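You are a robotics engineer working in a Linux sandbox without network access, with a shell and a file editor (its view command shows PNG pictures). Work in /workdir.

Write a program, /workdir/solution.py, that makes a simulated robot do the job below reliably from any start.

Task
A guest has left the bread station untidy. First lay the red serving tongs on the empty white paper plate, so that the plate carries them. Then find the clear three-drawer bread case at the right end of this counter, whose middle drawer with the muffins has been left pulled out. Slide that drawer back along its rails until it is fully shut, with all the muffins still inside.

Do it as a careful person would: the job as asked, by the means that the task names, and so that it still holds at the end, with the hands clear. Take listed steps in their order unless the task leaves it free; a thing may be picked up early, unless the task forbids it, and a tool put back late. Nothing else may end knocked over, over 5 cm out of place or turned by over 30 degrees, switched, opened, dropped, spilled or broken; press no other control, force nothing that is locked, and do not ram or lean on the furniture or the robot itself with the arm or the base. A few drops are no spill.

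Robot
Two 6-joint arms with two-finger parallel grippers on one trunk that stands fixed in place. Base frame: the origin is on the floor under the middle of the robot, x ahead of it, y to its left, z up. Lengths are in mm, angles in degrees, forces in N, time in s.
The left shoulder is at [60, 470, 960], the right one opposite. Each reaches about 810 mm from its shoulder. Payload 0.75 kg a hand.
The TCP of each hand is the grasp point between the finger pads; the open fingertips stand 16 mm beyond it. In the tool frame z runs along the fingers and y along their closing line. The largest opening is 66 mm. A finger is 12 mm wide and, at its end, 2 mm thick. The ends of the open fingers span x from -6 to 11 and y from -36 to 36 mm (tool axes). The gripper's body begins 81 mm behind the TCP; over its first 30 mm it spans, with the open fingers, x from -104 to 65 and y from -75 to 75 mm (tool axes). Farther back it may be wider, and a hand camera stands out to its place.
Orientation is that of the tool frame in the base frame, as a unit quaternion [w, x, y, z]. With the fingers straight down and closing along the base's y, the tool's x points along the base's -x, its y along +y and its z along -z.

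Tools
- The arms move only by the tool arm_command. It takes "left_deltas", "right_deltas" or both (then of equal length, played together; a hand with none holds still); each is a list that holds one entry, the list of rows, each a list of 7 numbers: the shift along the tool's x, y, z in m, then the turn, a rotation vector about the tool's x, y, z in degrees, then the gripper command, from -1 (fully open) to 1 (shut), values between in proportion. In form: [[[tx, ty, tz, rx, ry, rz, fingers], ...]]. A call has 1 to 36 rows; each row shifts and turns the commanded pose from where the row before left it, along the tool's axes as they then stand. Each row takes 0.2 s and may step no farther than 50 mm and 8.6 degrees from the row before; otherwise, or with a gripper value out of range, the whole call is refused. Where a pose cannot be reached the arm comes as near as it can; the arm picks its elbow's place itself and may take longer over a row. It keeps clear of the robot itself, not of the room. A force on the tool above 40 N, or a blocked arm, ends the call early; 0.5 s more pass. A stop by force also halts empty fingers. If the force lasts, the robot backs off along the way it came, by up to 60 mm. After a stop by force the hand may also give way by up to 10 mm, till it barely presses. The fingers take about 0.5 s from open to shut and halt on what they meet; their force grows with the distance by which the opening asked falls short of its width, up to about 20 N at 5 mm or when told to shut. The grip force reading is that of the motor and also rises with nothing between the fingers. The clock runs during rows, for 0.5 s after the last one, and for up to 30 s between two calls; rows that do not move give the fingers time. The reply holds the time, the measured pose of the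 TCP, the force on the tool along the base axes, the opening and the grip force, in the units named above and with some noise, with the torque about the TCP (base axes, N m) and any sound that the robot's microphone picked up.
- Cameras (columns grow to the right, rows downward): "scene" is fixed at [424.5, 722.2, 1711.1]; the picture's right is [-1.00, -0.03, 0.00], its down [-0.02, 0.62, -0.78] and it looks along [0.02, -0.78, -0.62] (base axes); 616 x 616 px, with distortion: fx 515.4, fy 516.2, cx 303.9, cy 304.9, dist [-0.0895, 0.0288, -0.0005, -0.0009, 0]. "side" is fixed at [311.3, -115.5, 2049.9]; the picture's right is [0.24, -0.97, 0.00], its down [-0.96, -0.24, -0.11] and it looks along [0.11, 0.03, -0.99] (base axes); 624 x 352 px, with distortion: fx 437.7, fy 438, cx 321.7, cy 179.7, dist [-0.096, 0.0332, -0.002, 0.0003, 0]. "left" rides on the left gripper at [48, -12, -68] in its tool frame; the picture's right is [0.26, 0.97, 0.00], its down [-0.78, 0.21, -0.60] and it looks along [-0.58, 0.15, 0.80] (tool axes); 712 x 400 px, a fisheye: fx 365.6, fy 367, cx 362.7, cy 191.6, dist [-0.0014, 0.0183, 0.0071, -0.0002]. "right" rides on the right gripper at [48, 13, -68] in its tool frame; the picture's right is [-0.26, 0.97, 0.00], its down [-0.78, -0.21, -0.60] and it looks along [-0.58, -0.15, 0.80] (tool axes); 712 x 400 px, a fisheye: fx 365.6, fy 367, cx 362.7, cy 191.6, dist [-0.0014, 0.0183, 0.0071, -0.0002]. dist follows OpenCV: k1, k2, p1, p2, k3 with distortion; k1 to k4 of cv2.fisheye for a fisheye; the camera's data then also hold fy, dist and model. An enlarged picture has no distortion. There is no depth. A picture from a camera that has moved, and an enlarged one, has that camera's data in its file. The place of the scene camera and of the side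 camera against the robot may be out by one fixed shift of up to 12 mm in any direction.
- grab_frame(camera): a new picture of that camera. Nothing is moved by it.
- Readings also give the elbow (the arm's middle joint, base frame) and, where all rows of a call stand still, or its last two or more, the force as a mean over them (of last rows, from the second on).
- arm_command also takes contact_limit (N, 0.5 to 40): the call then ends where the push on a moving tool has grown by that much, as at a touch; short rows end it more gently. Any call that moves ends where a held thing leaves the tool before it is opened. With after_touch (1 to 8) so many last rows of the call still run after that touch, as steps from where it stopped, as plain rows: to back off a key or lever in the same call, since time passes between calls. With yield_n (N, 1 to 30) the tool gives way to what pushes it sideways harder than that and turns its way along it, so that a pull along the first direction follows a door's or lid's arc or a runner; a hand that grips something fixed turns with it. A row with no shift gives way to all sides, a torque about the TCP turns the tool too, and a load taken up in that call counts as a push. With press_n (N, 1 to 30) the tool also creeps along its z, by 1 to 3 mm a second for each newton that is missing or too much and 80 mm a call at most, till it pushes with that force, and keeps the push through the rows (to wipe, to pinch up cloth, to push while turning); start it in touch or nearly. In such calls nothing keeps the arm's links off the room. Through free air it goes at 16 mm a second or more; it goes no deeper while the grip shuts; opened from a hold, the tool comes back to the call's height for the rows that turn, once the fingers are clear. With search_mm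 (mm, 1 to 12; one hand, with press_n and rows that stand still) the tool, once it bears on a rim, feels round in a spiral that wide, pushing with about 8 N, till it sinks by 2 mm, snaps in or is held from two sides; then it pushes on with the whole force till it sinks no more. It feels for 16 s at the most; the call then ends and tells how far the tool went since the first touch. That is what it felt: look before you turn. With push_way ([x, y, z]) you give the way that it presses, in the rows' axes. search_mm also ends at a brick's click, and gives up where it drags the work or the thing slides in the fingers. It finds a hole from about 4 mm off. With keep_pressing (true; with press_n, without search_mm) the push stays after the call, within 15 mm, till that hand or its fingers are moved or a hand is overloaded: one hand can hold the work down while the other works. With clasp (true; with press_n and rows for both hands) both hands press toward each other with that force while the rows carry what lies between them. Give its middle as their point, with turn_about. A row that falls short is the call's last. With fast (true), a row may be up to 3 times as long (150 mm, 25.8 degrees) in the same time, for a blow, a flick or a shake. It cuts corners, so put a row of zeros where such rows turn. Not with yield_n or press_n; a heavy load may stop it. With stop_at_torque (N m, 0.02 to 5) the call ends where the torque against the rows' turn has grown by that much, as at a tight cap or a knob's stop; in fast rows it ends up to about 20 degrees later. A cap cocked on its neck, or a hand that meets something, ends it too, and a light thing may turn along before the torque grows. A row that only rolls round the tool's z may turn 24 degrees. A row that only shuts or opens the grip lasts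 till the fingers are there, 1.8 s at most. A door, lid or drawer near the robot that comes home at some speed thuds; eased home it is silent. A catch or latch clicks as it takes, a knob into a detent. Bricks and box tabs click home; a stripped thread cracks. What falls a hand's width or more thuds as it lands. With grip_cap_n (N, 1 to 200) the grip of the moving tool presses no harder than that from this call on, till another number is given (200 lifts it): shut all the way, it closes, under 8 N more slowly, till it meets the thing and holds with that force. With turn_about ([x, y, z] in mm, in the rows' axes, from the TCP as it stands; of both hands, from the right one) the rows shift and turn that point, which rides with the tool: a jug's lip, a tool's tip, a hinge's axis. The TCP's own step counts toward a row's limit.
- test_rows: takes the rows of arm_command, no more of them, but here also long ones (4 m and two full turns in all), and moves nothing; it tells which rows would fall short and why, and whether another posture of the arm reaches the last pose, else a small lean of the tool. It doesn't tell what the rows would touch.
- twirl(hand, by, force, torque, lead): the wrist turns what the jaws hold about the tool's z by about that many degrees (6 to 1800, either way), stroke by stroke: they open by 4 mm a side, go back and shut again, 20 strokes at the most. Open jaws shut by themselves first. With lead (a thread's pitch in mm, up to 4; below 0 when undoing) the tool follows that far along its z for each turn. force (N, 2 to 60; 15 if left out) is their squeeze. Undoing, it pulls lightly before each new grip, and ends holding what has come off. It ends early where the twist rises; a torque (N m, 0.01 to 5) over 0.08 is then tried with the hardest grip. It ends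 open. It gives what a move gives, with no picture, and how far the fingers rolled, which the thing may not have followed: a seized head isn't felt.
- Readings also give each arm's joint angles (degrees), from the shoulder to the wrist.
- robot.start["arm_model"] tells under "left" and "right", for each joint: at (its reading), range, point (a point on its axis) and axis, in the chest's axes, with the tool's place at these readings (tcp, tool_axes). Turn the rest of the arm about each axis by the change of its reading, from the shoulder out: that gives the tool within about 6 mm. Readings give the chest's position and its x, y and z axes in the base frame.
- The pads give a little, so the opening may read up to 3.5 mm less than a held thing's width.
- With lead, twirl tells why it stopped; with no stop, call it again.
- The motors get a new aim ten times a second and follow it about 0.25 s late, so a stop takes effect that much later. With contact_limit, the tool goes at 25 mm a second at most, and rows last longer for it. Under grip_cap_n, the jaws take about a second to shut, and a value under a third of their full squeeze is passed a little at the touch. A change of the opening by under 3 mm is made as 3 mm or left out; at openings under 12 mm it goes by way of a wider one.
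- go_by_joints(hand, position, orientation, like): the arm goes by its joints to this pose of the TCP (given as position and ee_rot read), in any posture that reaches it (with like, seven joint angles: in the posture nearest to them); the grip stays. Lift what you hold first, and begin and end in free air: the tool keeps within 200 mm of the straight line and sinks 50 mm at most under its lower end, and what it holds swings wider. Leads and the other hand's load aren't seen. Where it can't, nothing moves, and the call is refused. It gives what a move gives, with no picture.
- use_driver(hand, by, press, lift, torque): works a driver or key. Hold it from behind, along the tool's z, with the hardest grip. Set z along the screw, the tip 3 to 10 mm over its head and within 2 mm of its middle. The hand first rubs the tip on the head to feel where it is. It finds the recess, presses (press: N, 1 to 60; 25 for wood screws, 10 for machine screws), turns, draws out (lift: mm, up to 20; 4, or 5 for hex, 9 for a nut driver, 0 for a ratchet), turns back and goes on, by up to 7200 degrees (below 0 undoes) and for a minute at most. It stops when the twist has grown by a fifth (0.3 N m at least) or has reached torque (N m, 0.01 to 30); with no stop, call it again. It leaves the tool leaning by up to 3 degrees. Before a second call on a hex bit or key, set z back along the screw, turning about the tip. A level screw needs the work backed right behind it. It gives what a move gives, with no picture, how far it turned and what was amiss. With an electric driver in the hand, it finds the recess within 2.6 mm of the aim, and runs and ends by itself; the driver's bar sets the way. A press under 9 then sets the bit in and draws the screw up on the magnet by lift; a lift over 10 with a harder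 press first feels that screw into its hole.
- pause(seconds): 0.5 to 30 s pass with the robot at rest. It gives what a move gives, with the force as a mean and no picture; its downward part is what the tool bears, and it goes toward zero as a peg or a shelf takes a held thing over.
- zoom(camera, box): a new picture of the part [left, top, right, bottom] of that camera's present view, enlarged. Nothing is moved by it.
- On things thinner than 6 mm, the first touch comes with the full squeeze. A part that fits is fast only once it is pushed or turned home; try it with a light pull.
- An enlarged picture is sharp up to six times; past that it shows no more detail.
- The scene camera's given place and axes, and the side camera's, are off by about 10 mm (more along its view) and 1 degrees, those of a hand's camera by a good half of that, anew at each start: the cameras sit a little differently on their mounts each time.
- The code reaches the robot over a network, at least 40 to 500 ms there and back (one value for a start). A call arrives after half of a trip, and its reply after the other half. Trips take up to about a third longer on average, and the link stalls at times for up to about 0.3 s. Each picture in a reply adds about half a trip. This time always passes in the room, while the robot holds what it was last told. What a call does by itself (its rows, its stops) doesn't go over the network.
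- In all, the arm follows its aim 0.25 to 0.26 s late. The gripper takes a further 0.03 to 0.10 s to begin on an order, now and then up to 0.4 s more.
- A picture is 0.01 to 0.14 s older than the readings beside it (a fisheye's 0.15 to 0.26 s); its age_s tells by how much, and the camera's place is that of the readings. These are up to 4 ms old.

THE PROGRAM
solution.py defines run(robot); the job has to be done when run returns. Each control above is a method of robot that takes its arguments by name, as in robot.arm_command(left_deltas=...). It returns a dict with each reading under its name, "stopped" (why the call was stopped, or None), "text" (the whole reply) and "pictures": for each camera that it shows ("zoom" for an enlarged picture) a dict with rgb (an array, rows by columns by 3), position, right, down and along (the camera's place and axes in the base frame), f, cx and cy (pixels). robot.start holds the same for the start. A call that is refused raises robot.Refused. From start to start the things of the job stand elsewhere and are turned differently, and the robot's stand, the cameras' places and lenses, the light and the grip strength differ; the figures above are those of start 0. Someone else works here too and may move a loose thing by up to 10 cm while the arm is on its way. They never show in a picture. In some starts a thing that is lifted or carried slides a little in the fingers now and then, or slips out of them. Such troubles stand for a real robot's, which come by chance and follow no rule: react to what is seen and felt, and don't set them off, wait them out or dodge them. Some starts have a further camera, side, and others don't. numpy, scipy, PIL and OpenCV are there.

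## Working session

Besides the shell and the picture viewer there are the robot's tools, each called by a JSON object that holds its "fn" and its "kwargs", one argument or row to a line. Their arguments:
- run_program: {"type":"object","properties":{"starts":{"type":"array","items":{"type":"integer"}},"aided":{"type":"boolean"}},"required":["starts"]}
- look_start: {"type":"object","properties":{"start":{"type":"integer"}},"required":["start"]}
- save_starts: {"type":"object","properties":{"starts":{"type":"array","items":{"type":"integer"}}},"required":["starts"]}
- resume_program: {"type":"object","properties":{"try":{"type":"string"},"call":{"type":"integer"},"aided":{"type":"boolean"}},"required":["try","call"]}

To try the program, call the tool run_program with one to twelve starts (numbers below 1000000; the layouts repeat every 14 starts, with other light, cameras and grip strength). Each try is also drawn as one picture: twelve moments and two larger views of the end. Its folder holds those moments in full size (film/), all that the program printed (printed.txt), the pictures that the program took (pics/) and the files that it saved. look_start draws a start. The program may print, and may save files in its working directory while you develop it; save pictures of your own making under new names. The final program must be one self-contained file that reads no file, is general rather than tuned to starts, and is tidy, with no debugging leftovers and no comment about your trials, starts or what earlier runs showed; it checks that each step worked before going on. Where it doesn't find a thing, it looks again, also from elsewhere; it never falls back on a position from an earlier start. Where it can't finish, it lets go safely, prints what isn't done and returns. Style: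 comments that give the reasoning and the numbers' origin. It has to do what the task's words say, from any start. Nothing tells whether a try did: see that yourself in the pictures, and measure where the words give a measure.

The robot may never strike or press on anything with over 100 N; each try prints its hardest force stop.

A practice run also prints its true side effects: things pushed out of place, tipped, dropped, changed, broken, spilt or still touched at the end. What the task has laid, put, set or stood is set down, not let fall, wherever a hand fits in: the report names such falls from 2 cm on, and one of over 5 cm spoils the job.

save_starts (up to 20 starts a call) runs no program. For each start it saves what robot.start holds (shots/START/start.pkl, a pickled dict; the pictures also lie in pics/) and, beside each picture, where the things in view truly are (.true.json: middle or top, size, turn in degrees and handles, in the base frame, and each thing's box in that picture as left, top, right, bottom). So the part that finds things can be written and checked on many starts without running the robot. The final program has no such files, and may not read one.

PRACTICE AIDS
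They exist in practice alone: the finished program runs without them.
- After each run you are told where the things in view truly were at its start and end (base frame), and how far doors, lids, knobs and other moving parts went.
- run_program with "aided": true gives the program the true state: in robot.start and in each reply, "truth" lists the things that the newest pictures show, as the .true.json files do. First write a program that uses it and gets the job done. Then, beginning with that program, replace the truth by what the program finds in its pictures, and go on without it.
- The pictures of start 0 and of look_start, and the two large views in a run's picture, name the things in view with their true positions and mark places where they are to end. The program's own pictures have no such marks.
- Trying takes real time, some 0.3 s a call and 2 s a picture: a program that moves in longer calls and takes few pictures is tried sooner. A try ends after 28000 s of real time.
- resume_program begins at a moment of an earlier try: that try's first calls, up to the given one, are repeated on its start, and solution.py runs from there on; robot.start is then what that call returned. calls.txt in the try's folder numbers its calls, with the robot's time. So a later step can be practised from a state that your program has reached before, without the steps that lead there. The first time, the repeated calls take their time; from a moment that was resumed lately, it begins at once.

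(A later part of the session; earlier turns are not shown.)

```bash
cd /workdir && sed -n 330,760p solution.py
```

```text
    def level(self):
        return Tongs(self.place, turned(self.heading))


def tongs_guesses(view, z, allowed):
    """The three likeliest places of open tongs at this height, from a search over all headings."""
    red, _ = view.plan(z, smooth(view.red(), 1.0))
    red = np.minimum(smooth(red, 1.5) * 2.5, 1.0)   # thin from above, broad from aside: count both alike
    parts = tongs_parts()
    half = int(175 / CELL)
    found = []
    for heading in np.arange(-180.0, 180.0, 4.0):
        shape = np.zeros((2 * half + 1, 2 * half + 1), np.uint8)
        for part in parts @ turned(heading).T:
            cv2.fillConvexPoly(shape, cv2.convexHull(np.int32(part[:, 1::-1] / CELL + half + 0.5)), 1)
        # Red must lie on the arms and not 12 to 24 mm beside them, as it does in a broad patch.
        away = cv2.distanceTransform(1 - shape, cv2.DIST_L2, 3) * CELL
        beside = (away > 12) & (away < 24)
        found.append(peak(allowed * correlate(red, shape / shape.sum() - beside / beside.sum()), z, heading))
    guesses = []
    for _, place, heading in sorted(found, key=lambda find: -find.score):
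        if all(abs(wrap(heading - g.heading)) > 25 or apart(place, g.place) > 40 for g in guesses):
            guesses.append(Tongs(place, turned(heading)))
    return guesses[:3]


def fit_tongs(view, guess, slack, closing=0.0, blurs=(8.0, 4.0, 1.5)):
    """Move the model from a guess till its outline covers the red in the picture.

    slack is how far the guess may be off: (sideways, in height, in tilt, in heading). Both outlines
    are blurred, first much and then little (in mm), which draws the model in from afar.
    """
    parts = tongs_parts(closing)
    red, free = view.red(), 1.0 - view.robot()
    reach = view.focal[0] / np.linalg.norm(guess.place - view.origin)   # pixels a millimetre
    spread = np.array([slack[0], slack[0], slack[1], slack[2], slack[2], slack[3]], float)

    def pose(x):
        return guess.place + x[:3], Rotation.from_rotvec(x[3:], degrees=True).as_matrix() @ guess.axes

    def outline(x, corner, shape, shrink):
        place, axes = pose(x)
        # Drawn twice as fine and then averaged, so that it follows steps of under a pixel.
        canvas = np.zeros((2 * shape[0], 2 * shape[1]), np.uint8)
        uv = (view.pixels(parts @ axes.T + place) - corner + 0.5) * 2 / shrink - 0.5
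        for part in np.int32(np.clip(uv, -4000, 4000) * 16):
            cv2.fillConvexPoly(canvas, cv2.convexHull(part), 255, cv2.LINE_8, 4)
        return cv2.resize(canvas, shape[::-1], interpolation=cv2.INTER_AREA).astype(np.float32) / 255

    x = np.zeros(6)
    for blur in blurs:
        sigma = max(blur * reach, 1.0)
        shrink = max(1, int(sigma / 2))
        place, axes = pose(x)
        uv = view.pixels(parts @ axes.T + place).reshape(-1, 2)
        low = np.clip(uv.min(axis=0) - 3 * sigma - 4, 0, view.size).astype(int)
        cells = (np.clip(uv.max(axis=0) + 3 * sigma + 4, 0, view.size).astype(int) - low) // shrink
        if cells.min() < 4:
            return Tongs(*pose(x))
        window = np.s_[low[1]:low[1] + cells[1] * shrink, low[0]:low[0] + cells[0] * shrink]
        want, known = (cv2.resize(i[window], tuple(cells), interpolation=cv2.INTER_AREA) for i in (red, free))
        # Being off by about the blur costs as much as 30 times the slack would.
        weight = 30.0 / np.sqrt((smooth(want * known, sigma / shrink) ** 2).sum() + 1e-3)

        def misfit(x):
            error = smooth((outline(x, low, want.shape, shrink) - want) * known, sigma / shrink)
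            return np.concatenate([error[::2, ::2].ravel() * 2 * weight, x / spread])

        def gradient(x):
            steps = np.diag([0.5, 0.5, 0.5, 1.0, 1.0, 0.3]) * blur
            return np.array([(misfit(x + s) - misfit(x - s)) / (2 * s.sum()) for s in steps]).T

        x = least_squares(misfit, x, gradient, x_scale=blur, max_nfev=10, ftol=3e-3).x

    # Stood on end or moved far in height, the model would fit any red streak.
    if abs(x[2]) > 50.0 or np.hypot(x[3], x[4]) > 22.0:
        return Tongs(*pose(x))
    drawn = outline(x, low, want.shape, shrink)
    near = cv2.dilate(drawn, np.ones((3, 3), np.uint8), iterations=int(12 * reach / shrink) + 1)
    drawn, want = (smooth(i * known, sigma / shrink) for i in (drawn, want * near))
    match = (drawn * want).sum() / np.sqrt((drawn ** 2).sum() * (want ** 2).sum() + 1e-6)
    place, axes = pose(x)
    uv = view.pixels(parts.mean(axis=1) @ axes.T + place).astype(np.float32)
    seen = cv2.remap(np.maximum(free, red), uv[None], None, cv2.INTER_LINEAR).mean()
    return Tongs(place, axes, float(match), float(seen))


def find_tongs(view, expected=None):
    """The open tongs, or None. If they aren't just where expected, they were moved by 10 cm at most."""
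    slack, fits = NEAR_SLACK if view.fisheye else FAR_SLACK, []
    if expected is None:
        guesses = tongs_guesses(view, TONGS_Z, 1.0)
    else:
        fits.append(fit_tongs(view, expected.level(), slack))
        if fits[0].sure and fits[0].match > 0.9:
            return fits[0]
        guesses = tongs_guesses(view, expected.place[2], within(200.0, expected.place))
    fits += [fit_tongs(view, guess, slack) for guess in guesses]
    return max((fit for fit in fits if fit.sure), key=lambda fit: fit.match + 0.1 * fit.seen, default=None)


# ---------------------------------------------------------------------------------------------
# The hand camera's true place

# The outline of an open finger's end as the hand camera sees it, in the tool frame: a point on its
# outer edge, the tip's two corners, a point on its inner edge. The other finger mirrors it in y.
FINGER_OUTLINE = np.array([[12.6, 40.7, -2.0], [8.7, 33.4, 16.0], [-1.0, 33.0, 16.0], [-4.4, 33.0, -3.0]])


def mount_error(view, position, axes):
    """(score, shift in the tool frame) of the hand camera against its given place.

    It is off by 5 to 10 mm, most of the room the tongs have between the fingers. The shift that
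    lays the open fingers' outline on the edges in the picture takes that out.
    """
    points, tangents = [], []
    for side in (1, -1):
        corners = FINGER_OUTLINE * [1, side, 1]
        for a, b in zip(corners, corners[1:]):
            points += list(np.linspace(a, b, 9)[1:-1])
            tangents += [side * (b - a) / np.linalg.norm(b - a)] * 7
    points, tangents = position + np.array(points) @ axes.T, np.array(tangents) @ axes.T
    along = view.pixels(points + tangents) - view.pixels(points)
    along /= np.linalg.norm(along, axis=1, keepdims=True)

    shift = np.zeros(3)
    for step, count, blur in ((1.25, 13, 2.5), (0.3, 5, 1.0)):
        gy, gx = np.gradient(smooth(np.log(view.light + 0.1), blur))
        scale = 1.0 / np.sqrt(gx ** 2 + gy ** 2 + (0.15 / blur) ** 2)   # any clear edge counts alike
        steps = np.arange(-count, count + 1) * step
        shifts = shift + np.stack(np.meshgrid(steps, steps, steps), axis=-1).reshape(-1, 3)
        column, row = np.clip(view.pixels(points - (shifts @ axes.T)[:, None]), 0, view.size - 1).transpose(2, 0, 1)
        across = [map_coordinates(g * scale, [row, column], order=1) for g in (gx, gy)]
        score = (across[1] * along[:, 0] - across[0] * along[:, 1]).mean(axis=1)
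        shift = shifts[np.argmax(score)]
    return float(score.max()), shift


# ---------------------------------------------------------------------------------------------
# The station as a whole

class Station:
    """Where the things on the counter are, and which camera showed each."""

    def __init__(self):
        self.places, self.headings, self.cameras = {}, {}, {}

    def enter(self, name, camera, find):
        self.places[name], self.headings[name], self.cameras[name] = find.place, find.heading, camera

    def shift(self, camera, by):
        """Move all that this camera showed."""
        for name in self.places:
            if self.cameras[name] == camera:
                self.places[name] = self.places[name] + by

    @property
    def heading(self):
        """Into the counter, and so along the drawer's rails."""
        return self.headings["counter"]

    def local(self, points):
        """Points in the counter's frame: depth behind its edge, way along it to the left, and height."""
        return (points - self.places["counter"] * [1, 1, 0]) @ turned(self.heading)

    def placed(self, local):
        return local @ turned(self.heading).T + self.places["counter"] * [1, 1, 0]

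    def obstacles(self):
        """Boxes, as their low and high corners in the counter's frame."""
        (deep, aside, _), (row, middle, _) = (self.local(self.places[name]) for name in ("holder", "muffins"))
        pane, half = row - PANE_AHEAD - 6.0, HOLDER_HALF + 3.0
        return np.array([
            [(285, -3000, 0), (900, 3000, COUNTER_Z + 195)],                                # the toasters
            [(deep - half, aside - half, 0), (900, aside + half, COUNTER_Z + 310)],         # holder and utensils
            [(CASE_DEPTH, middle - 220, 0), (900, middle + 220, 2000)],                     # the case
            [(pane, middle - 205, HANDLE_Z - 45), (900, middle + 205, HANDLE_Z + 150)],     # the drawer
            [(pane - 40, middle - 60, HANDLE_Z - 12), (900, middle + 60, HANDLE_Z + 12)]])  # its handle


# ---------------------------------------------------------------------------------------------
# Planning
#
# A pose is (x, y, z, heading, tilt, lean): the fingers point forward along the heading by the tilt
# from straight down, and close across it; planned poses have no lean, so they close level.
# Headings aren't wrapped along a way, so that the wrist turns through the side on which it can.

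SHOULDERS = {"left": np.array([60.0, 470.0, 960.0]), "right": np.array([60.0, -470.0, 960.0])}
UPPER_ARM, FOREARM, WRIST_TO_TCP = 306.0, 300.0, 200.0      # from the arm model's joint points
FINGERS_DOWN = np.array([-1.0, 1.0, -1.0])                  # the tool's axes at no heading or tilt
STRIDE = np.array([1.0, 1.0, 1.0, 3.0, 3.0, 3.0])           # along a way, a degree counts as 3 mm
# With the wrist this far from the shoulder, the elbow's lever has shrunk to 78 mm, and its
# friction of about 3 N m reads as the 40 N at which the arm stops.
WRIST_REACH = 585.0

# Balls (x, y, z, radius) in the tool frame that cover the hand above its fingertips: the fingers,
# the body, the camera, the bracket opposite it and the wrist.
HAND_BALLS = np.array([(0, 34, 0, 14), (0, -34, 0, 14), (0, 40, -45, 26), (0, -40, -45, 26),
                       (0, 45, -100, 38), (0, -45, -100, 38), (40, 0, -88, 30), (-82, 0, -118, 42),
                       (0, 0, -155, 45), (0, 0, -200, 45)], float)

# Tilting the hand lengthens the reach. So do gripping the tongs short of their middle, gripping them
# askew, and laying their middle short of the plate's; these are used only as far as needed.
TILTS = (0.0, 10.0, 20.0, 26.0, 32.0, 37.0)     # from 45 on, the camera would touch the tongs
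# (short, skew): 17 mm towards the blades, or 10 degrees, use up 4 of the 20 mm to spare in the hand.
GRIP_STYLES = ((0, 0), (17, 0), (34, 0), (0, 10), (17, 10), (34, 10), (0, 18), (17, 18))
GOALS_SHORT = (0.0, 10.0, 20.0, 30.0)           # the plate's flat floor is 75 mm in radius

GRIP_ABOVE = 5.0                        # TCP over the tongs' axis: the fingertips end 3 mm above the counter
LOOK_HEIGHTS = (115.0, 70.0, 38.0)      # from 38 mm over the grip, the fingertips clear the tongs
CARRY_HEIGHT = 42.0                     # 25 mm over the plate's rim; a slip from there falls under 5 cm

Grip = namedtuple("Grip", "side heading tilt short skew")


def tool_axes(poses):
    """The tool's x, y and z axes, as the columns of a matrix for each pose."""
    turns = Rotation.from_euler("ZYX", poses[..., 3:].reshape(-1, 3) * [1, -1, 1], degrees=True)
    return turns.as_matrix().reshape(poses.shape[:-1] + (3, 3)) * FINGERS_DOWN


def pose_of(place, axes, near):
    """The pose with these tool axes; its angles are those nearest to another pose's."""
    angles = Rotation.from_matrix(axes * FINGERS_DOWN).as_euler("ZYX", degrees=True) * [1, -1, 1]
    return np.concatenate([place, near[3:] + wrap(angles - near[3:])])


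def pose_at(place, heading, tilt):
    poses = np.zeros(np.broadcast_shapes(np.shape(place)[:-1], np.shape(heading)) + (6,))
    poses[..., :3], poses[..., 3], poses[..., 4] = place, heading, tilt
    return poses


def raised(poses, height, back=0.0):
    """The poses lifted by height and drawn back against their heading."""
    poses = np.array(poses, float)
    poses[..., :3] += height * UP - back * unit(poses[..., 3])
    return poses


def above(pose, height):
    """A pose on the way down to a grip; the higher ones stand back, so the camera sees the grip."""
    slope = np.tan(np.radians(pose[..., 4:5] + 15.0))
    return raised(pose, height, max(height - LOOK_HEIGHTS[-1], 0.0) * slope)


def carried(pose, level=TONGS_Z + GRIP_ABOVE + CARRY_HEIGHT):
    """The pose on the level at which the tongs are carried."""
    return raised(pose, level - pose[2])


def bearing(side, place):
    return heading_of(np.asarray(place)[..., :3] - SHOULDERS[side])


def tucked(side, angle):
    """The start pose, swung round the shoulder: high, and short of everything on the counter.

    Sideways it reaches 8 cm farther, which keeps the elbow from the wall beside the robot.
    """
    radius = 240.0 + 80.0 * ramp(np.abs(angle), 25.0, 70.0)
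    return pose_at(SHOULDERS[side] + radius[..., None] * unit(angle) + 197.0 * UP, angle, 0.0)


def holding(grip, places, headings):
    """The poses of a hand with this grip on tongs whose middle is at these places."""
    outward = bearing(grip.side, places)
    return raised(pose_at(places, outward + wrap(headings - outward), grip.tilt), GRIP_ABOVE, grip.short)


def taking(grip, places, headings):
    """The same before the fingers close, which turns the tongs into line with a hand that is askew."""
    poses = holding(grip, places, headings)
    poses[..., 3] += np.clip(bearing(grip.side, poses) - poses[..., 3], -grip.skew, grip.skew)
    return poses


def between(a, b, step):
    """Evenly spaced poses after a, up to b."""
    count = int(np.ceil(max(np.linalg.norm((b - a) * STRIDE) / step, 1)))
    return np.linspace(a, b, count + 1)[1:]


def joints(side, poses):
    """Where the elbow and the wrist are at these poses; the elbow stands over the line to the wrist."""
    wrist = poses[..., :3] - WRIST_TO_TCP * tool_axes(poses)[..., 2]
    span = wrist - SHOULDERS[side]
    length = np.linalg.norm(span, axis=-1, keepdims=True)
    along = (UPPER_ARM ** 2 - FOREARM ** 2 + length ** 2) / (2 * length)
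    rise = np.sqrt(np.maximum(UPPER_ARM ** 2 - along ** 2, 0))
    return SHOULDERS[side] + (along * span + rise * np.cross(span, unit(heading_of(span) + 90))) / length, wrist


def nodded(side, pose, height):
    """The pose lifted by the shoulder alone, with the other joints at rest."""
    span, outward = pose[:3] - SHOULDERS[side], bearing(side, joints(side, pose)[1])
    turn = Rotation.from_rotvec(unit(outward - 90.0) * height / (span @ unit(outward))).as_matrix()
    return pose_of(SHOULDERS[side] + turn @ span, turn @ tool_axes(pose), pose)


def room(side, poses, station, laden=False):
    """The least margin at each pose: to things, to the end of the reach and to the wrist's limits.

    Margins are scaled so that 20 is comfortable for each kind, and 0 is the limit.
    """
    def direction(vectors):
        return vectors / (np.linalg.norm(vectors, axis=-1, keepdims=True) + 1e-9)

    def angle(a, b):
        return np.degrees(np.arccos(np.clip((a * b).sum(axis=-1), -1, 1)))

    place, axes = poses[..., :3], tool_axes(poses)
    elbow, wrist = joints(side, poses)
    outward, forearm = bearing(side, wrist), direction(wrist - elbow)
    bend, pivot = angle(forearm, axes[..., 2]), direction(np.cross(forearm, axes[..., 2]))
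    # The wrist bends to 126 degrees and is awkward when nearly straight; its two rolls end at 175.
    margins = [WRIST_REACH - np.linalg.norm(wrist - SHOULDERS[side], axis=-1),
               3 * (bend - 12), 2 * (120 - bend), 110 - angle(pivot, unit(outward + 90)),
               160 - angle(pivot, axes[..., 1]), 150 - np.abs(poses[..., 3] - outward)]

    balls = [place[..., None, :] + HAND_BALLS[:, :3] @ axes.swapaxes(-1, -2),
             wrist[..., None, :] - np.array([[80.0], [160.0], [240.0]]) * forearm[..., None, :]]
    radii = [HAND_BALLS[:, 3], [40.0] * 3]
    if laden:
        # Shut tongs, long enough either way that it doesn't matter which end is ahead.
        balls.append(place[..., None, :] + np.linspace(-140, 150, 9)[:, None] * unit(poses[..., None, 3]))
        radii.append([15.0] * 9)
        # Their weight stays well over the counter, should they slip out.
        margins.append(station.local(place)[..., 0] - 40.0)
    points, radii = station.local(np.concatenate(balls, axis=-2)), np.concatenate(radii)
    for low, high in station.obstacles():
        gap = np.linalg.norm(np.maximum(np.maximum(low - points, points - high), 0), axis=-1) - radii
        margins.append(0.6 * (gap.min(axis=-1) - 5.0))
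    return np.min(margins, axis=0)


def worry(margin):
    """What a margin costs: 1 at the limit, next to nothing from 30 on."""
    return np.exp(-np.maximum(margin, -100.0) / 10.0)


def stand_room(side, poses, station, laden=False):
    """The room at these poses on the counter, and all the way to them from the tucked pose."""
    way = [above(poses, height) for height in (0.0,) + LOOK_HEIGHTS]
    start = tucked(side, bearing(side, way[-1]))
    way += [way[-1] + share * (start - way[-1]) for share in (0.2, 0.4, 0.7)]
    margin = room(side, np.stack(way), station).min(axis=0)
    return np.minimum(margin, room(side, poses, station, True)) if laden else margin


def best_way(side, start, end, station):
    """(room, via) of the best way for the held tongs: straight or bent, turning early or late."""
    vias = []
    for share in (0.0, 0.35, 0.7):
        on_line = (start + share * (end - start))[:3]
        straight = station.local(on_line)[0]
        for depth in (straight, 75.0, 120.0):
            place = on_line + (depth - straight) * unit(station.heading)
            vias += [pose_at(place, start[3] + turn * (end[3] - start[3]), start[4]) for turn in (share, 0, 1)]
    ways = np.concatenate([np.linspace(start, vias, 9), np.linspace(vias, end, 9)])
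    margins = room(side, ways, station, True)
    # Where the tongs were found close to something, that counts only once they could be clear of it.
    gone = np.linalg.norm((ways - start) * STRIDE, axis=-1)
    margins = (margins + max(10.0 - margins[0, 0], 0.0) * ramp(gone, 100.0, 0.0)).min(axis=0)
    detour = np.linalg.norm(np.diff(ways[..., :4], axis=0), axis=-1).sum(axis=0)
    best = np.argmin(worry(margins) + 0.001 * detour)
    return margins[best], vias[best]


@dataclass
class Leg:
    """One arm takes the tongs, carries them and lays them down with their middle at the goal."""
    cost: float
    margin: float
    grip: Grip
    start: np.ndarray
    end: np.ndarray
    goal: np.ndarray

    @property
    def onto_plate(self):
        return self.goal[2] == ON_PLATE_Z


def grips_on(heading, sides=tuple(SHOULDERS), flips=(0.0, 180.0)):
    """The grips on tongs that lie along this heading."""
    return [Grip(side, heading + flip, tilt, *style)
            for side in sides for flip in flips for tilt in TILTS for style in GRIP_STYLES]


def awkwardness(grip):
    """Among equals, a middling tilt and a straight grip in the middle are best."""
    tightness = abs(grip.short) / 17.0 + grip.skew / 10.0
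    return 0.0007 * (grip.tilt - 20.0) ** 2 + 0.3 * tightness + 0.06 * tightness ** 2


def plate_goals(station):
    """(places, the hand's headings, costs) of the ways in which the tongs may lie on the plate."""
    headings, short = (a.ravel() for a in np.meshgrid(np.arange(-180.0, 180.0, 10.0), GOALS_SHORT))
    places = station.places["plate"] - short[:, None] * unit(headings)
    places[:, 2] = ON_PLATE_Z
    return places, headings, (short / 21.0) ** 2


def relay_goals(station):
    """The same for free spots on the counter; their cost is that of a further leg to the plate."""
    depth, along, headings = (a.ravel() for a in np.meshgrid(
        (75.0, 115.0, 155.0), np.arange(140.0, 420.0, 35.0), np.arange(-180.0, 180.0, 15.0)))
    plate = station.places["plate"]
    places = station.placed(np.stack([depth, station.local(plate)[1] + along, np.full_like(depth, TONGS_Z)], -1))
    # Open, the tongs are up to 75 mm wide; they are to lie 25 mm clear of the plate.
    axis = places + np.linspace(-120, 120, 7)[:, None, None] * unit(headings)
    free = apart(axis, plate).min(axis=0) > PLATE_RADIUS + 60
    places, headings = places[free], headings[free]
    on_plate, turns, extra = plate_goals(station)
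    onward = []
    for grip in (grip for grip in grips_on(0.0) if not grip.skew):
        at_plate = stand_room(grip.side, holding(grip, on_plate, turns), station, True)
        at_spots = stand_room(grip.side, holding(grip, places, headings + grip.heading), station)
        # The tongs come to lie a centimetre off the spot; the end counts twice, as it does in a leg.
        onward.append(worry(at_spots - 10.0) + (2 * worry(at_plate) + extra).min() + awkwardness(grip))
    return places, headings, np.min(onward, axis=0)


def best_leg(station, place, grips, goals):
    """The best leg with one of these grips, from tongs at this place to one of these goals."""
    places, headings, extra = goals
    legs = []
    for grip in grips:
        start, ends = taking(grip, place, grip.heading), holding(grip, places, headings)
        at_start, at_ends = stand_room(grip.side, start, station), stand_room(grip.side, ends, station, True)
```

```bash
cd /workdir && sed -n 760,1198p solution.py
```

```text
        at_start, at_ends = stand_room(grip.side, start, station), stand_room(grip.side, ends, station, True)
        # Among equals, take the shortest turn and way.
        costs = (worry(at_start) + worry(at_ends) + extra + awkwardness(grip)
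                 + 0.0005 * apart(ends, start) + 0.002 * np.abs(ends[:, 3] - start[3]))
        legs += [Leg(costs[i], min(at_start, at_ends[i]), grip, start, ends[i], places[i])
                 for i in np.argsort(costs)[:8]]

    # The way between can only add to the cost, so it is worked out for the cheapest legs alone.
    best = None
    for leg in sorted(legs, key=lambda leg: leg.cost):
        if best and leg.cost >= best.cost:
            break
        margin, _ = best_way(leg.grip.side, carried(leg.start), carried(leg.end), station)
        leg.cost, leg.margin = leg.cost + worry(margin), min(leg.margin, margin)
        if not best or leg.cost < best.cost:
            best = leg
    return best


def plan_leg(station, place, grips):
    """The next leg: onto the plate, or, where that is too tight, to a free spot for another grip."""
    direct = best_leg(station, place, grips, plate_goals(station))
    if direct.margin >= 5.0:
        return direct
    relay = best_leg(station, place, grips, relay_goals(station))
    return relay if relay.cost + 1.0 < direct.cost else direct      # handling them twice is a risk too


# ---------------------------------------------------------------------------------------------
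# Moving

RISING_LEAD = 20.0      # sag and the shoulder's friction: the command's height over a rising tool


class Arm:
    """One arm. Its soft joints stick up to 35 mm short of a command, so fine moves go by the readings."""

    def __init__(self, robot, side):
        self.robot, self.side = robot, side
        self.fingers = -1.0
        self.aim = np.zeros(6)
        self.read(robot.start)
        self.aim = self.pose.copy()         # the commanded pose
        self.mount = (0.5, np.zeros(3))     # the best score of mount_error so far, and its shift
        self.corrected(robot.start["pictures"][side])

    def read(self, reply):
        w, x, y, z = reply[self.side + "_ee_rot"]
        self.axes = Rotation.from_quat([x, y, z, w]).as_matrix()
        self.pose = pose_of(reply[self.side + "_position"], self.axes, self.aim)
        self.force = np.array(reply[self.side + "_ft_force"], float)
        self.width = reply[self.side + "_gripper_width"]
        self.heard = " ".join(line for line in reply["text"].splitlines() if line.startswith("heard"))

    def send(self, aims):
        """Command these poses, one a row. A stop leaves the command where the tool then is."""
        # A last row at rest lets the arm settle: a hand camera's picture is a quarter second old.
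        aims, stops = np.vstack([aims, aims[-1]]), 0
        while len(aims):
            way, aims = np.vstack([self.aim, aims[:36]]), aims[36:]
            axes = tool_axes(way)
            shifts = np.einsum("nij,ni->nj", axes[:-1], np.diff(way[:, :3], axis=0)) / 1000.0
            turns = Rotation.from_matrix(axes[:-1].swapaxes(1, 2) @ axes[1:]).as_rotvec(degrees=True)
            rows = np.column_stack([shifts, turns, np.full(len(shifts), self.fingers)]).tolist()
            reply = self.robot.arm_command(**{self.side + "_deltas": [rows]})
            self.aim = way[-1].copy()
            self.read(reply)
            if reply["stopped"]:
                self.aim, stops = self.pose.copy(), stops + 1
                # Near the end of the reach, friction alone can read as 40 N: go on, three times at most.
                stretch = np.linalg.norm(joints(self.side, self.pose)[1] - SHOULDERS[self.side])
                if "force" not in reply["stopped"] or stretch < WRIST_REACH - 25.0 or stops > 3:
                    raise Setback(f"the {self.side} arm was {reply['stopped']}")
                rest = way[np.argmin(np.linalg.norm((way - self.pose) * STRIDE, axis=1)):]
                aims = np.vstack([between(self.aim, rest[0], 5.0), rest, aims])

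    def travel(self, *poses, step=24.0):
        """Go through free air, where being a centimetre off doesn't matter."""
        corners = (self.aim,) + poses
        self.send(np.vstack([between(a, b, step) for a, b in zip(corners, corners[1:])]))

    def reach(self, pose, within=np.inf, tries=3, step=12.0):
        """Move the command by what is missing to the pose, till the tool is that near."""
        for _ in range(tries):
            # Friction and sag explain this much at most; more would press on something.
            lead = np.clip(self.aim - self.pose, [-15, -15, -12, -5, -6, -5], [15, 15, 35, 5, 6, 5])
            # Where the upper arm has to rise, the hand would dip till the shoulder gets going.
            rising = joints(self.side, pose)[0][2] > joints(self.side, self.pose)[0][2] + 2.0
            slack = max(RISING_LEAD - lead[2], 0.0) if rising else 0.0
            self.travel(nodded(self.side, self.aim, slack), nodded(self.side, pose + lead, slack), step=step)
            if np.linalg.norm((self.pose - pose)[:3]) <= within:
                break

    def sink(self, lowest, expected):
        """Go down till something bears the hand, or to the lowest height; True if something does.

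        The arm gives by 1 mm a newton, so a touch shows as the tool falling behind its command.
        Only the shoulder moves, so that no other joint's friction blurs that. The shoulder's own has
        to be taken up first, hence more lag is asked for far above the expected touch.
        """
        free_lag, lag, borne = 7.0, 0.0, False
        for _ in range(40):
            height = self.pose[2]
            if borne or height < lowest + 2.0:
                break
            self.travel(nodded(self.side, self.aim, -4.0))
            lag = self.pose[2] - self.aim[2]
            if height - self.pose[2] > 2.5:
                free_lag = max(lag, 0.0)
            else:
                borne = lag > (free_lag + 4.5 if self.pose[2] < expected + 10.0 else 15.0)
        if lag > free_lag + 2.0:
            self.travel(nodded(self.side, self.aim, lag - free_lag))    # stop pressing
        return borne

    def set_fingers(self, *commands):
        """Give the fingers these commands in turn, with time for each, the tool at rest."""
        for self.fingers in commands:
            self.send([self.aim] * 3)

    def swing(self, angle):
        """From one tucked pose to another, round the shoulder."""
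        start = self.aim[3]
        if abs(angle - start) > 2.0:
            self.travel(*tucked(self.side, np.linspace(start, angle, int(abs(angle - start) / 20.0) + 2)))

    def view(self):
        return self.corrected(self.robot.grab_frame(camera=self.side)["pictures"][self.side])

    def corrected(self, picture):
        """A picture of the hand camera, its place set right by the open fingers."""
        view = View(picture)
        if self.width > 64.0 and self.pose[2] > TONGS_Z + 90.0:     # nothing lies between them
            self.mount = max(self.mount, mount_error(view, self.pose[:3], self.axes), key=lambda m: m[0])
        view.origin += self.axes @ self.mount[1]
        return view


# ---------------------------------------------------------------------------------------------
# The job

REST_BEARING = 90.0         # pointing left, an arm hides nothing on the counter from a fixed camera
LOOKOUT_BEARINGS = {"left": (-48.0, -25.0), "right": (12.0, 42.0)}      # together they cover the counter

HELD_WIDTH = (8.0, 20.0)    # both arms of the tongs, squeezed together, read 12 mm; one alone, 5 mm
WELL_ON_PLATE = 50.0        # this far off centre, the tongs' weight is still well within the plate's foot

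PUSH_TILT = 65.0            # so flat that the hand's bracket passes under the top drawer's handle
PUSH_Z = HANDLE_Z + 45.0    # on the drawer's front, where fingers and camera clear its handle
PUSH_SHORT = 21.0           # from the TCP to the front's inner face while the fingertips touch it
DEPTH_DOUBT = 35.0          # a fixed camera and the arm may differ this much on where the drawer is


class Job:
    def __init__(self, robot):
        self.robot = robot
        self.arms = {side: Arm(robot, side) for side in SHOULDERS}
        # What must be added to each fixed camera's given place to agree with the arms.
        self.shifts = {name: np.zeros(3) for name in ("scene", "side") if name in robot.start["pictures"]}
        self.station = Station()

    # Looking

    def view(self, camera):
        view = View(self.robot.grab_frame(camera=camera)["pictures"][camera])
        view.origin += self.shifts[camera]
        return view

    def looks(self):
        """(camera, view) from one place after another: the fixed cameras first, then the hands'."""
        for arm in self.arms.values():
            arm.swing(REST_BEARING)
        for camera in self.shifts:
            yield camera, self.view(camera)
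        for side, arm in self.arms.items():
            for angle in LOOKOUT_BEARINGS[side]:
                arm.swing(angle)
                # As high as the arm goes with ease, and tilted so as to see from the edge to the case.
                arm.travel(pose_at(raised(tucked(side, angle), 100.0, 20.0)[:3], angle, 10.0))
                view = arm.view()
                arm.travel(tucked(side, angle))
                arm.swing(REST_BEARING)
                yield side, view

    def seek(self, name, finder):
        """Look till the finder sees the thing. Gives what it found, and in which view."""
        for camera, view in self.looks():
            find = finder(view)
            if find:
                self.station.enter(name, camera, find)
                return find, view
        raise Trouble(f"no camera shows the {name}")

    def survey(self):
        station = self.station
        self.seek("plate", find_plate)
        self.seek("counter", lambda view: find_edge(view, station.places["plate"]))
        self.seek("holder", lambda view: find_holder(view, station.places["plate"], station.heading))
        self.seek("muffins", lambda view: find_muffins(view, station.heading))

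    def find_tongs_and_plate(self):
        """A fresh look at the two loose things. Gives the tongs, and whether the plate carries them."""
        last = self.station.places["plate"]
        plate, _ = self.seek("plate", lambda view: find_plate(view, last) or find_plate(view))
        tongs, view = self.seek("tongs", find_tongs)
        # One picture doesn't tell their height: on the plate they are that much nearer to the camera.
        lifted = view.on_level(tongs.place, ON_PLATE_Z)
        off = apart(lifted, plate.place)
        return Tongs(lifted if off < PLATE_RADIUS else tongs.place, turned(tongs.heading)), off < WELL_ON_PLATE

    def tie(self, tongs, held=False):
        """Set the fixed cameras' shifts by these tongs, whose place an arm knows; follow the plate."""
        station = self.station
        for camera in set(self.shifts) & set(station.cameras.values()):
            view = self.view(camera)
            seen = fit_tongs(view, tongs.level(), FAR_SLACK, TONGS_SPREAD) if held else find_tongs(view, tongs)
            if camera == station.cameras["plate"]:
                plate = find_plate(view, station.places["plate"])
                if plate:
                    station.enter("plate", camera, plate)
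            if seen and seen.sure and abs(wrap(seen.heading - tongs.heading)) < 20.0:
                # The camera is off by 8 cm at most, and once it is tied only the arm's own error is left.
                by = (tongs.place - seen.place) * [1, 1, 0]
                if np.linalg.norm(by) < (45.0 if self.shifts[camera].any() else 100.0):
                    self.shifts[camera] += by
                    station.shift(camera, by)

    # The tongs

    def lay_tongs(self):
        """Handle the tongs, leg by leg and afresh after each setback, till they are seen on the plate."""
        for tries in itertools.count():
            tongs, on_plate = self.find_tongs_and_plate()
            if on_plate:
                return
            if tries == 10:
                raise Trouble("too many tries at the tongs went wrong")
            leg = plan_leg(self.station, tongs.place, grips_on(tongs.heading))
            arm = self.arms[leg.grip.side]
            try:
                self.put(arm, *self.pick(arm, tongs, leg))
            except Setback as setback:
                print(f"Trying again: {setback}.")
            finally:
                self.withdraw(arm)

    def line_up(self, arm, tongs, leg):
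        """Come down over the tongs in stages, led by the hand camera. Gives them and the grip's pose."""
        hover = above(leg.start, LOOK_HEIGHTS[0])
        arm.swing(bearing(arm.side, hover))
        arm.travel(hover)
        stage, planned_for = 0, None
        for _ in range(12):
            tongs = find_tongs(arm.view(), tongs)
            if tongs is None:
                raise Setback("the hand camera doesn't show the tongs")
            heading = arm.aim[3] + wrap(2 * (tongs.heading - arm.aim[3])) / 2   # either end may be ahead
            if planned_for is None or apart(tongs.place, planned_for) > 25.0:
                # Only now is it known where the station stands for the arms, or the tongs were moved.
                if stage > 0:
                    arm.reach(raised(arm.pose, 35.0, 20.0))
                self.tie(tongs)
                leg = plan_leg(self.station, tongs.place, grips_on(heading, [arm.side], [0.0]))
                other = plan_leg(self.station, tongs.place, grips_on(heading))
                if other.cost < leg.cost - 1.5:
                    raise Setback("the tongs call for another grip")
                if leg.margin < -18.0:      # the hand's balls are about that much too big
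                    raise Trouble("no arm has room to take the tongs to the plate")
                stage, planned_for = 0, tongs.place
            start = taking(leg.grip, tongs.place, heading)
            ahead, aside, _ = (arm.pose - above(start, LOOK_HEIGHTS[stage]))[:3] @ turned(heading)
            twist = abs(arm.pose[3] - start[3])
            if stage == 2 and abs(aside) < 4.0 and abs(ahead) < 12.0 and twist < 4.0:
                return tongs, start
            # Come down a stage only when roughly in line, lest the hand sweep sideways low down.
            if stage < 2 and np.hypot(ahead, aside) < 30.0 and twist < 15.0:
                stage += 1
            arm.reach(above(start, LOOK_HEIGHTS[stage]), within=5.0, tries=2)
        raise Setback("the hand doesn't come into line with the tongs")

    def pick(self, arm, tongs, leg):
        """Take the tongs and lift them. Gives the grip, their pose in the hand, and the hand's level."""
        tongs, start = self.line_up(arm, tongs, leg)
        arm.reach(raised(start, 14.0), step=8.0)
        arm.sink(start[2], start[2])
        if arm.pose[2] > start[2] + 9.0:
            raise Setback("the fingers stand on something")
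        arm.set_fingers(1.0)
        self.check_hold(arm)
        # The fingers have centred the tongs and turned them into line.
        offset = (tongs.place - arm.pose[:3]) @ turned(arm.pose[3]) * [1, 0, 1]
        flip = 180.0 * round((tongs.heading - arm.pose[3]) / 180.0)
        lifted = raised(pose_at(arm.pose[:3], *start[3:5]), CARRY_HEIGHT)
        arm.reach(lifted, within=8.0, step=8.0)
        self.check_hold(arm)
        return Grip(arm.side, start[3], start[4], offset[0], 0.0), Tongs(offset, turned(flip)), lifted[2]

    @staticmethod
    def check_hold(arm):
        if not HELD_WIDTH[0] < arm.width < HELD_WIDTH[1]:
            raise Setback(f"the fingers are at {arm.width:.0f} mm, so they don't hold both arms of the tongs")

    def put(self, arm, grip, in_hand, level):
        """Carry the tongs to the plate, or to a spot on the way to it, and set them down."""
        leg = None
        for _ in range(4):
            hand = turned(arm.pose[3])
            tongs = Tongs(arm.pose[:3] + hand @ in_hand.place, hand @ in_hand.axes)
            self.tie(tongs, held=True)
            grip = grip._replace(heading=arm.pose[3])
            last, leg = leg, plan_leg(self.station, tongs.place - CARRY_HEIGHT * UP, [grip])
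            plate = self.station.places["plate"]
            # On arrival, see whether the plate is still there. A correction of under 15 mm gains nothing.
            if last and last.onto_plate == leg.onto_plate and (
                    not leg.onto_plate or apart(tongs.place, plate) < apart(leg.goal, plate) + 15.0):
                break
            self.carry(arm, carried(leg.end, level))
        rest = leg.goal[2] - in_hand.place[2]
        arm.reach(raised(arm.pose, rest + 18.0 - arm.pose[2]), step=6.0)
        if not arm.sink(rest - 28.0, rest):
            raise Setback("nothing bears the tongs where they were to lie")
        arm.set_fingers(0.3, -0.1, -1.0)    # by steps, so that the tongs don't spring open

    def carry(self, arm, end):
        """Take the held tongs to a pose, in steps so short that the arm's sag is made up for on the way."""
        start = pose_at(arm.pose[:3], arm.pose[3], end[4])
        via = carried(best_way(arm.side, start, end, self.station)[1], end[2])
        for pose in np.vstack([between(start, via, 45.0), between(via, end, 45.0)]):
            arm.reach(pose)
            self.check_hold(arm)
        if np.linalg.norm((arm.pose - end)[:3]) > 8.0:
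            arm.reach(end)

    def withdraw(self, arm):
        """Set down what the hand still holds, draw it up off the counter and tuck the arm."""
        if arm.fingers > -1.0:
            for _ in range(3):
                if arm.width < 2.0 or arm.sink(TONGS_Z - 20.0, ON_PLATE_Z):
                    break
                # With nothing under them, the tongs have come past the edge: go 6 cm farther in.
                arm.reach(carried(arm.pose), within=10.0)
                arm.reach(arm.pose + [*(60.0 * unit(self.station.heading)), 0, 0, 0])
            arm.set_fingers(0.3, -0.1, -1.0)
        low = pose_at([*arm.pose[:2], TONGS_Z], *arm.pose[3:5])
        if arm.pose[2] < TONGS_Z + 60.0:
            arm.reach(raised(arm.pose, 40.0, 8.0), within=12.0, tries=2, step=8.0)
        hover = above(low, LOOK_HEIGHTS[0] + 15.0)
        arm.travel(hover, tucked(arm.side, bearing(arm.side, hover)))

    # The drawer

    def shut_drawer(self):
        """Push the drawer home, and make sure by feel, by ear and by eye that it stays there."""
        station = self.station
        camera = station.cameras["muffins"]
        for again in (False, True, True):
            gap, clicked = self.push_drawer()
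            # In the shut case the muffins are mostly hidden; where they show, they must be well inside.
            row = camera in self.shifts and find_muffins(self.view(camera), station.heading)
            if row:
                gap = max(gap, CASE_DEPTH + PANE_AHEAD - station.local(row.place)[0])
            # A drawer that has stopped at the case's front without a click gets a second push.
            if gap < DEPTH_DOUBT and (clicked or again):
                return
        raise Trouble(f"the drawer stays about {gap:.0f} mm out")

    def push_drawer(self):
        """Push with the shut fingertips, square on the middle of the drawer's front.

        Gives how far short of the case's front it stopped, and whether its catch clicked.
        """
        arm, station = self.arms["right"], self.station
        row, middle, _ = station.local(station.places["muffins"])
        front, home = row - PANE_AHEAD - PUSH_SHORT, CASE_DEPTH - PUSH_SHORT

        def pose(depth):
            return pose_at(station.placed(np.array([depth, middle, PUSH_Z])), station.heading, PUSH_TILT)

        clear = pose(front - 2 * DEPTH_DOUBT)
        arm.swing(0.0)
        arm.travel(clear)
        try:
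            arm.set_fingers(1.0)
            arm.reach(pose(front - DEPTH_DOUBT - 10.0), within=5.0, tries=2)
            clicked = self.push(arm, pose, home)
            gap = home - station.local(arm.pose[:3])[0]
            # Let up slowly, so that the drawer doesn't spring back off its stop.
            arm.travel(raised(arm.aim, 0.0, 30.0), step=2.0)
        finally:
            arm.reach(clear)
            arm.travel(tucked("right", 0.0))
            arm.set_fingers(-1.0)
        arm.swing(REST_BEARING)
        return gap, clicked

    def push(self, arm, pose, home):
        """Push along the rails till the drawer goes no farther. Tells whether it clicked."""
        inward = unit(self.station.heading)
        clicked, force, sliding = False, 0.0, [10.0]
        depth = self.station.local(arm.pose[:3])[0]
        for _ in range(150):
            # Short steps ease it home. Against the stop, each millimetre adds up to 5 N.
            step = 1.5 if clicked or force > 24.0 else 3.0 if depth > home - DEPTH_DOUBT - 10.0 else 10.0
            # Each step also mends a millimetre of the hand's drift off its line.
            mended = arm.aim + np.clip(pose(depth) - arm.pose, -1.0, 1.0)
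            try:
                arm.travel(raised(mended, 0.0, -step), step=5.0)
            except Setback:
                return clicked or "click" in arm.heard
            before, depth = depth, self.station.local(arm.pose[:3])[0]
            force = -arm.force @ inward
            clicked |= "click" in arm.heard
            stalled = depth - before < 0.4 * step
            if clicked:
                # The catch takes within a millimetre of the stop; a light press closes that too.
                if stalled or force > np.median(sliding[-5:]) + 6.0:
                    break
            elif not stalled:
                sliding.append(force)
            elif force > 36.0:      # just under the arm's own stop: 25 N for a drawer, and the friction
                break
        return clicked


def run(robot):
    job = Job(robot)
    undone = ["the tongs aren't on the plate", "the drawer isn't shut"]
    try:
        job.survey()
        job.lay_tongs()
        undone = undone[1:]
        job.shut_drawer()
        # Someone may have moved the tongs or the plate meanwhile; if not, this only looks.
        undone = ["the tongs haven't stayed on the plate"]
        job.lay_tongs()
    except (Trouble, robot.Refused) as trouble:
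        print(f"Not done: {' and '.join(undone)}, because {trouble}.")
    else:
        print("Done: the tongs lie on the plate and the drawer is shut.")
```

```bash
cd /workdir && ls runs runs/016* && python3 t21.py runs/016 2>&1 | tail -40; awk 'length>120 {print FILENAME": "FNR": "length}' solution.py
```

```text
runs:
003_start0
004_start0
005_start0
006_start0
007_start1
007_start2
007_start3
007_start4
007_start5
007_start6
007_start7
008_start10
008_start11
008_start12
008_start13
008_start2
008_start5
008_start6
008_start7
008_start8
008_start9
009_start14
009_start16
009_start19
009_start21
009_start7
010_start2
010_start3
010_start7
011_start2
011_start3
011_start7
015_start20
015_start33
015_start45
015_start49
015_start60
015_start70
015_start77
015_start86
015_start89
015_start97
016_start27
016_start28
016_start30
016_start31
016_start35
016_start47

runs/016_start27:
calls.txt
film
film.png
log.pkl
pics
printed.txt
solution.py
trace.txt

runs/016_start28:
calls.txt
film
film.png
log.pkl
pics
printed.txt
solution.py
trace.txt

runs/016_start30:
calls.txt
film
film.png
log.pkl
pics
printed.txt
solution.py
trace.txt

runs/016_start31:
calls.txt
film
film.png
log.pkl
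pics
printed.txt
solution.py
trace.txt

runs/016_start35:
calls.txt
film
film.png
log.pkl
pics
printed.txt
solution.py
trace.txt

runs/016_start47:
calls.txt
film
film.png
log.pkl
pics
printed.txt
solution.py
trace.txt
start27 hands 012012012 min 0.94 ties .84 .96 .93 .89 .81 .87 .83 .94 .61 off [301, 179, 5, 5] gap ['0.52'] ['True'] z897 t0 f882  Tmoved[ 62 -26 -21]  let go on purpose at 190 the fingers are at 0 mm, so they don't hold Pmoved[  9   3 -11]
start28 hands 0120122 min 0.98 ties .98 .96 .87 .90 .90 off [273, 116, 8, 8] gap ['3.46'] ['True'] z893 t2 f875   let go on purpose at 104 the fingers are at 0 mm, so they don't hold
start30 hands 012012 min 0.96 ties .96 .94 .94 .82 .87 off [211, 98, 8, 8] gap ['0.12'] ['True'] z894 t2 f876   let go on purpose at 91 the fingers are at 0 mm, so they don't hold
start31 hands 012012 min 0.98 ties .97 .92 .96 .91 .92 off [341, 203, 7, 8] gap ['6.11'] ['True'] z897 t0 f882   let go on purpose at 169 Pmoved[-18   4  12] the fingers are at 0 mm, so they don't hold Pmoved[ 8  6 16] Pmoved[ -5  -7 -28]
start35 hands 012012 min 0.99 ties .97 .94 .97 .95 .94 off [224, 155, 24, 24] gap ['7.73'] ['True'] z894 t2 f874   let go on purpose at 138 the fingers are at 0 mm, so they don't hold
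start47 hands 012012 min 0.97 ties .97 .93 .89 .80 .88 off [275, 97, 8, 10] gap ['-7.34'] ['True'] z894 t2 f874   let go on purpose at 92 the fingers are at 0 mm, so they don't hold
solution.py: 290: 126
```

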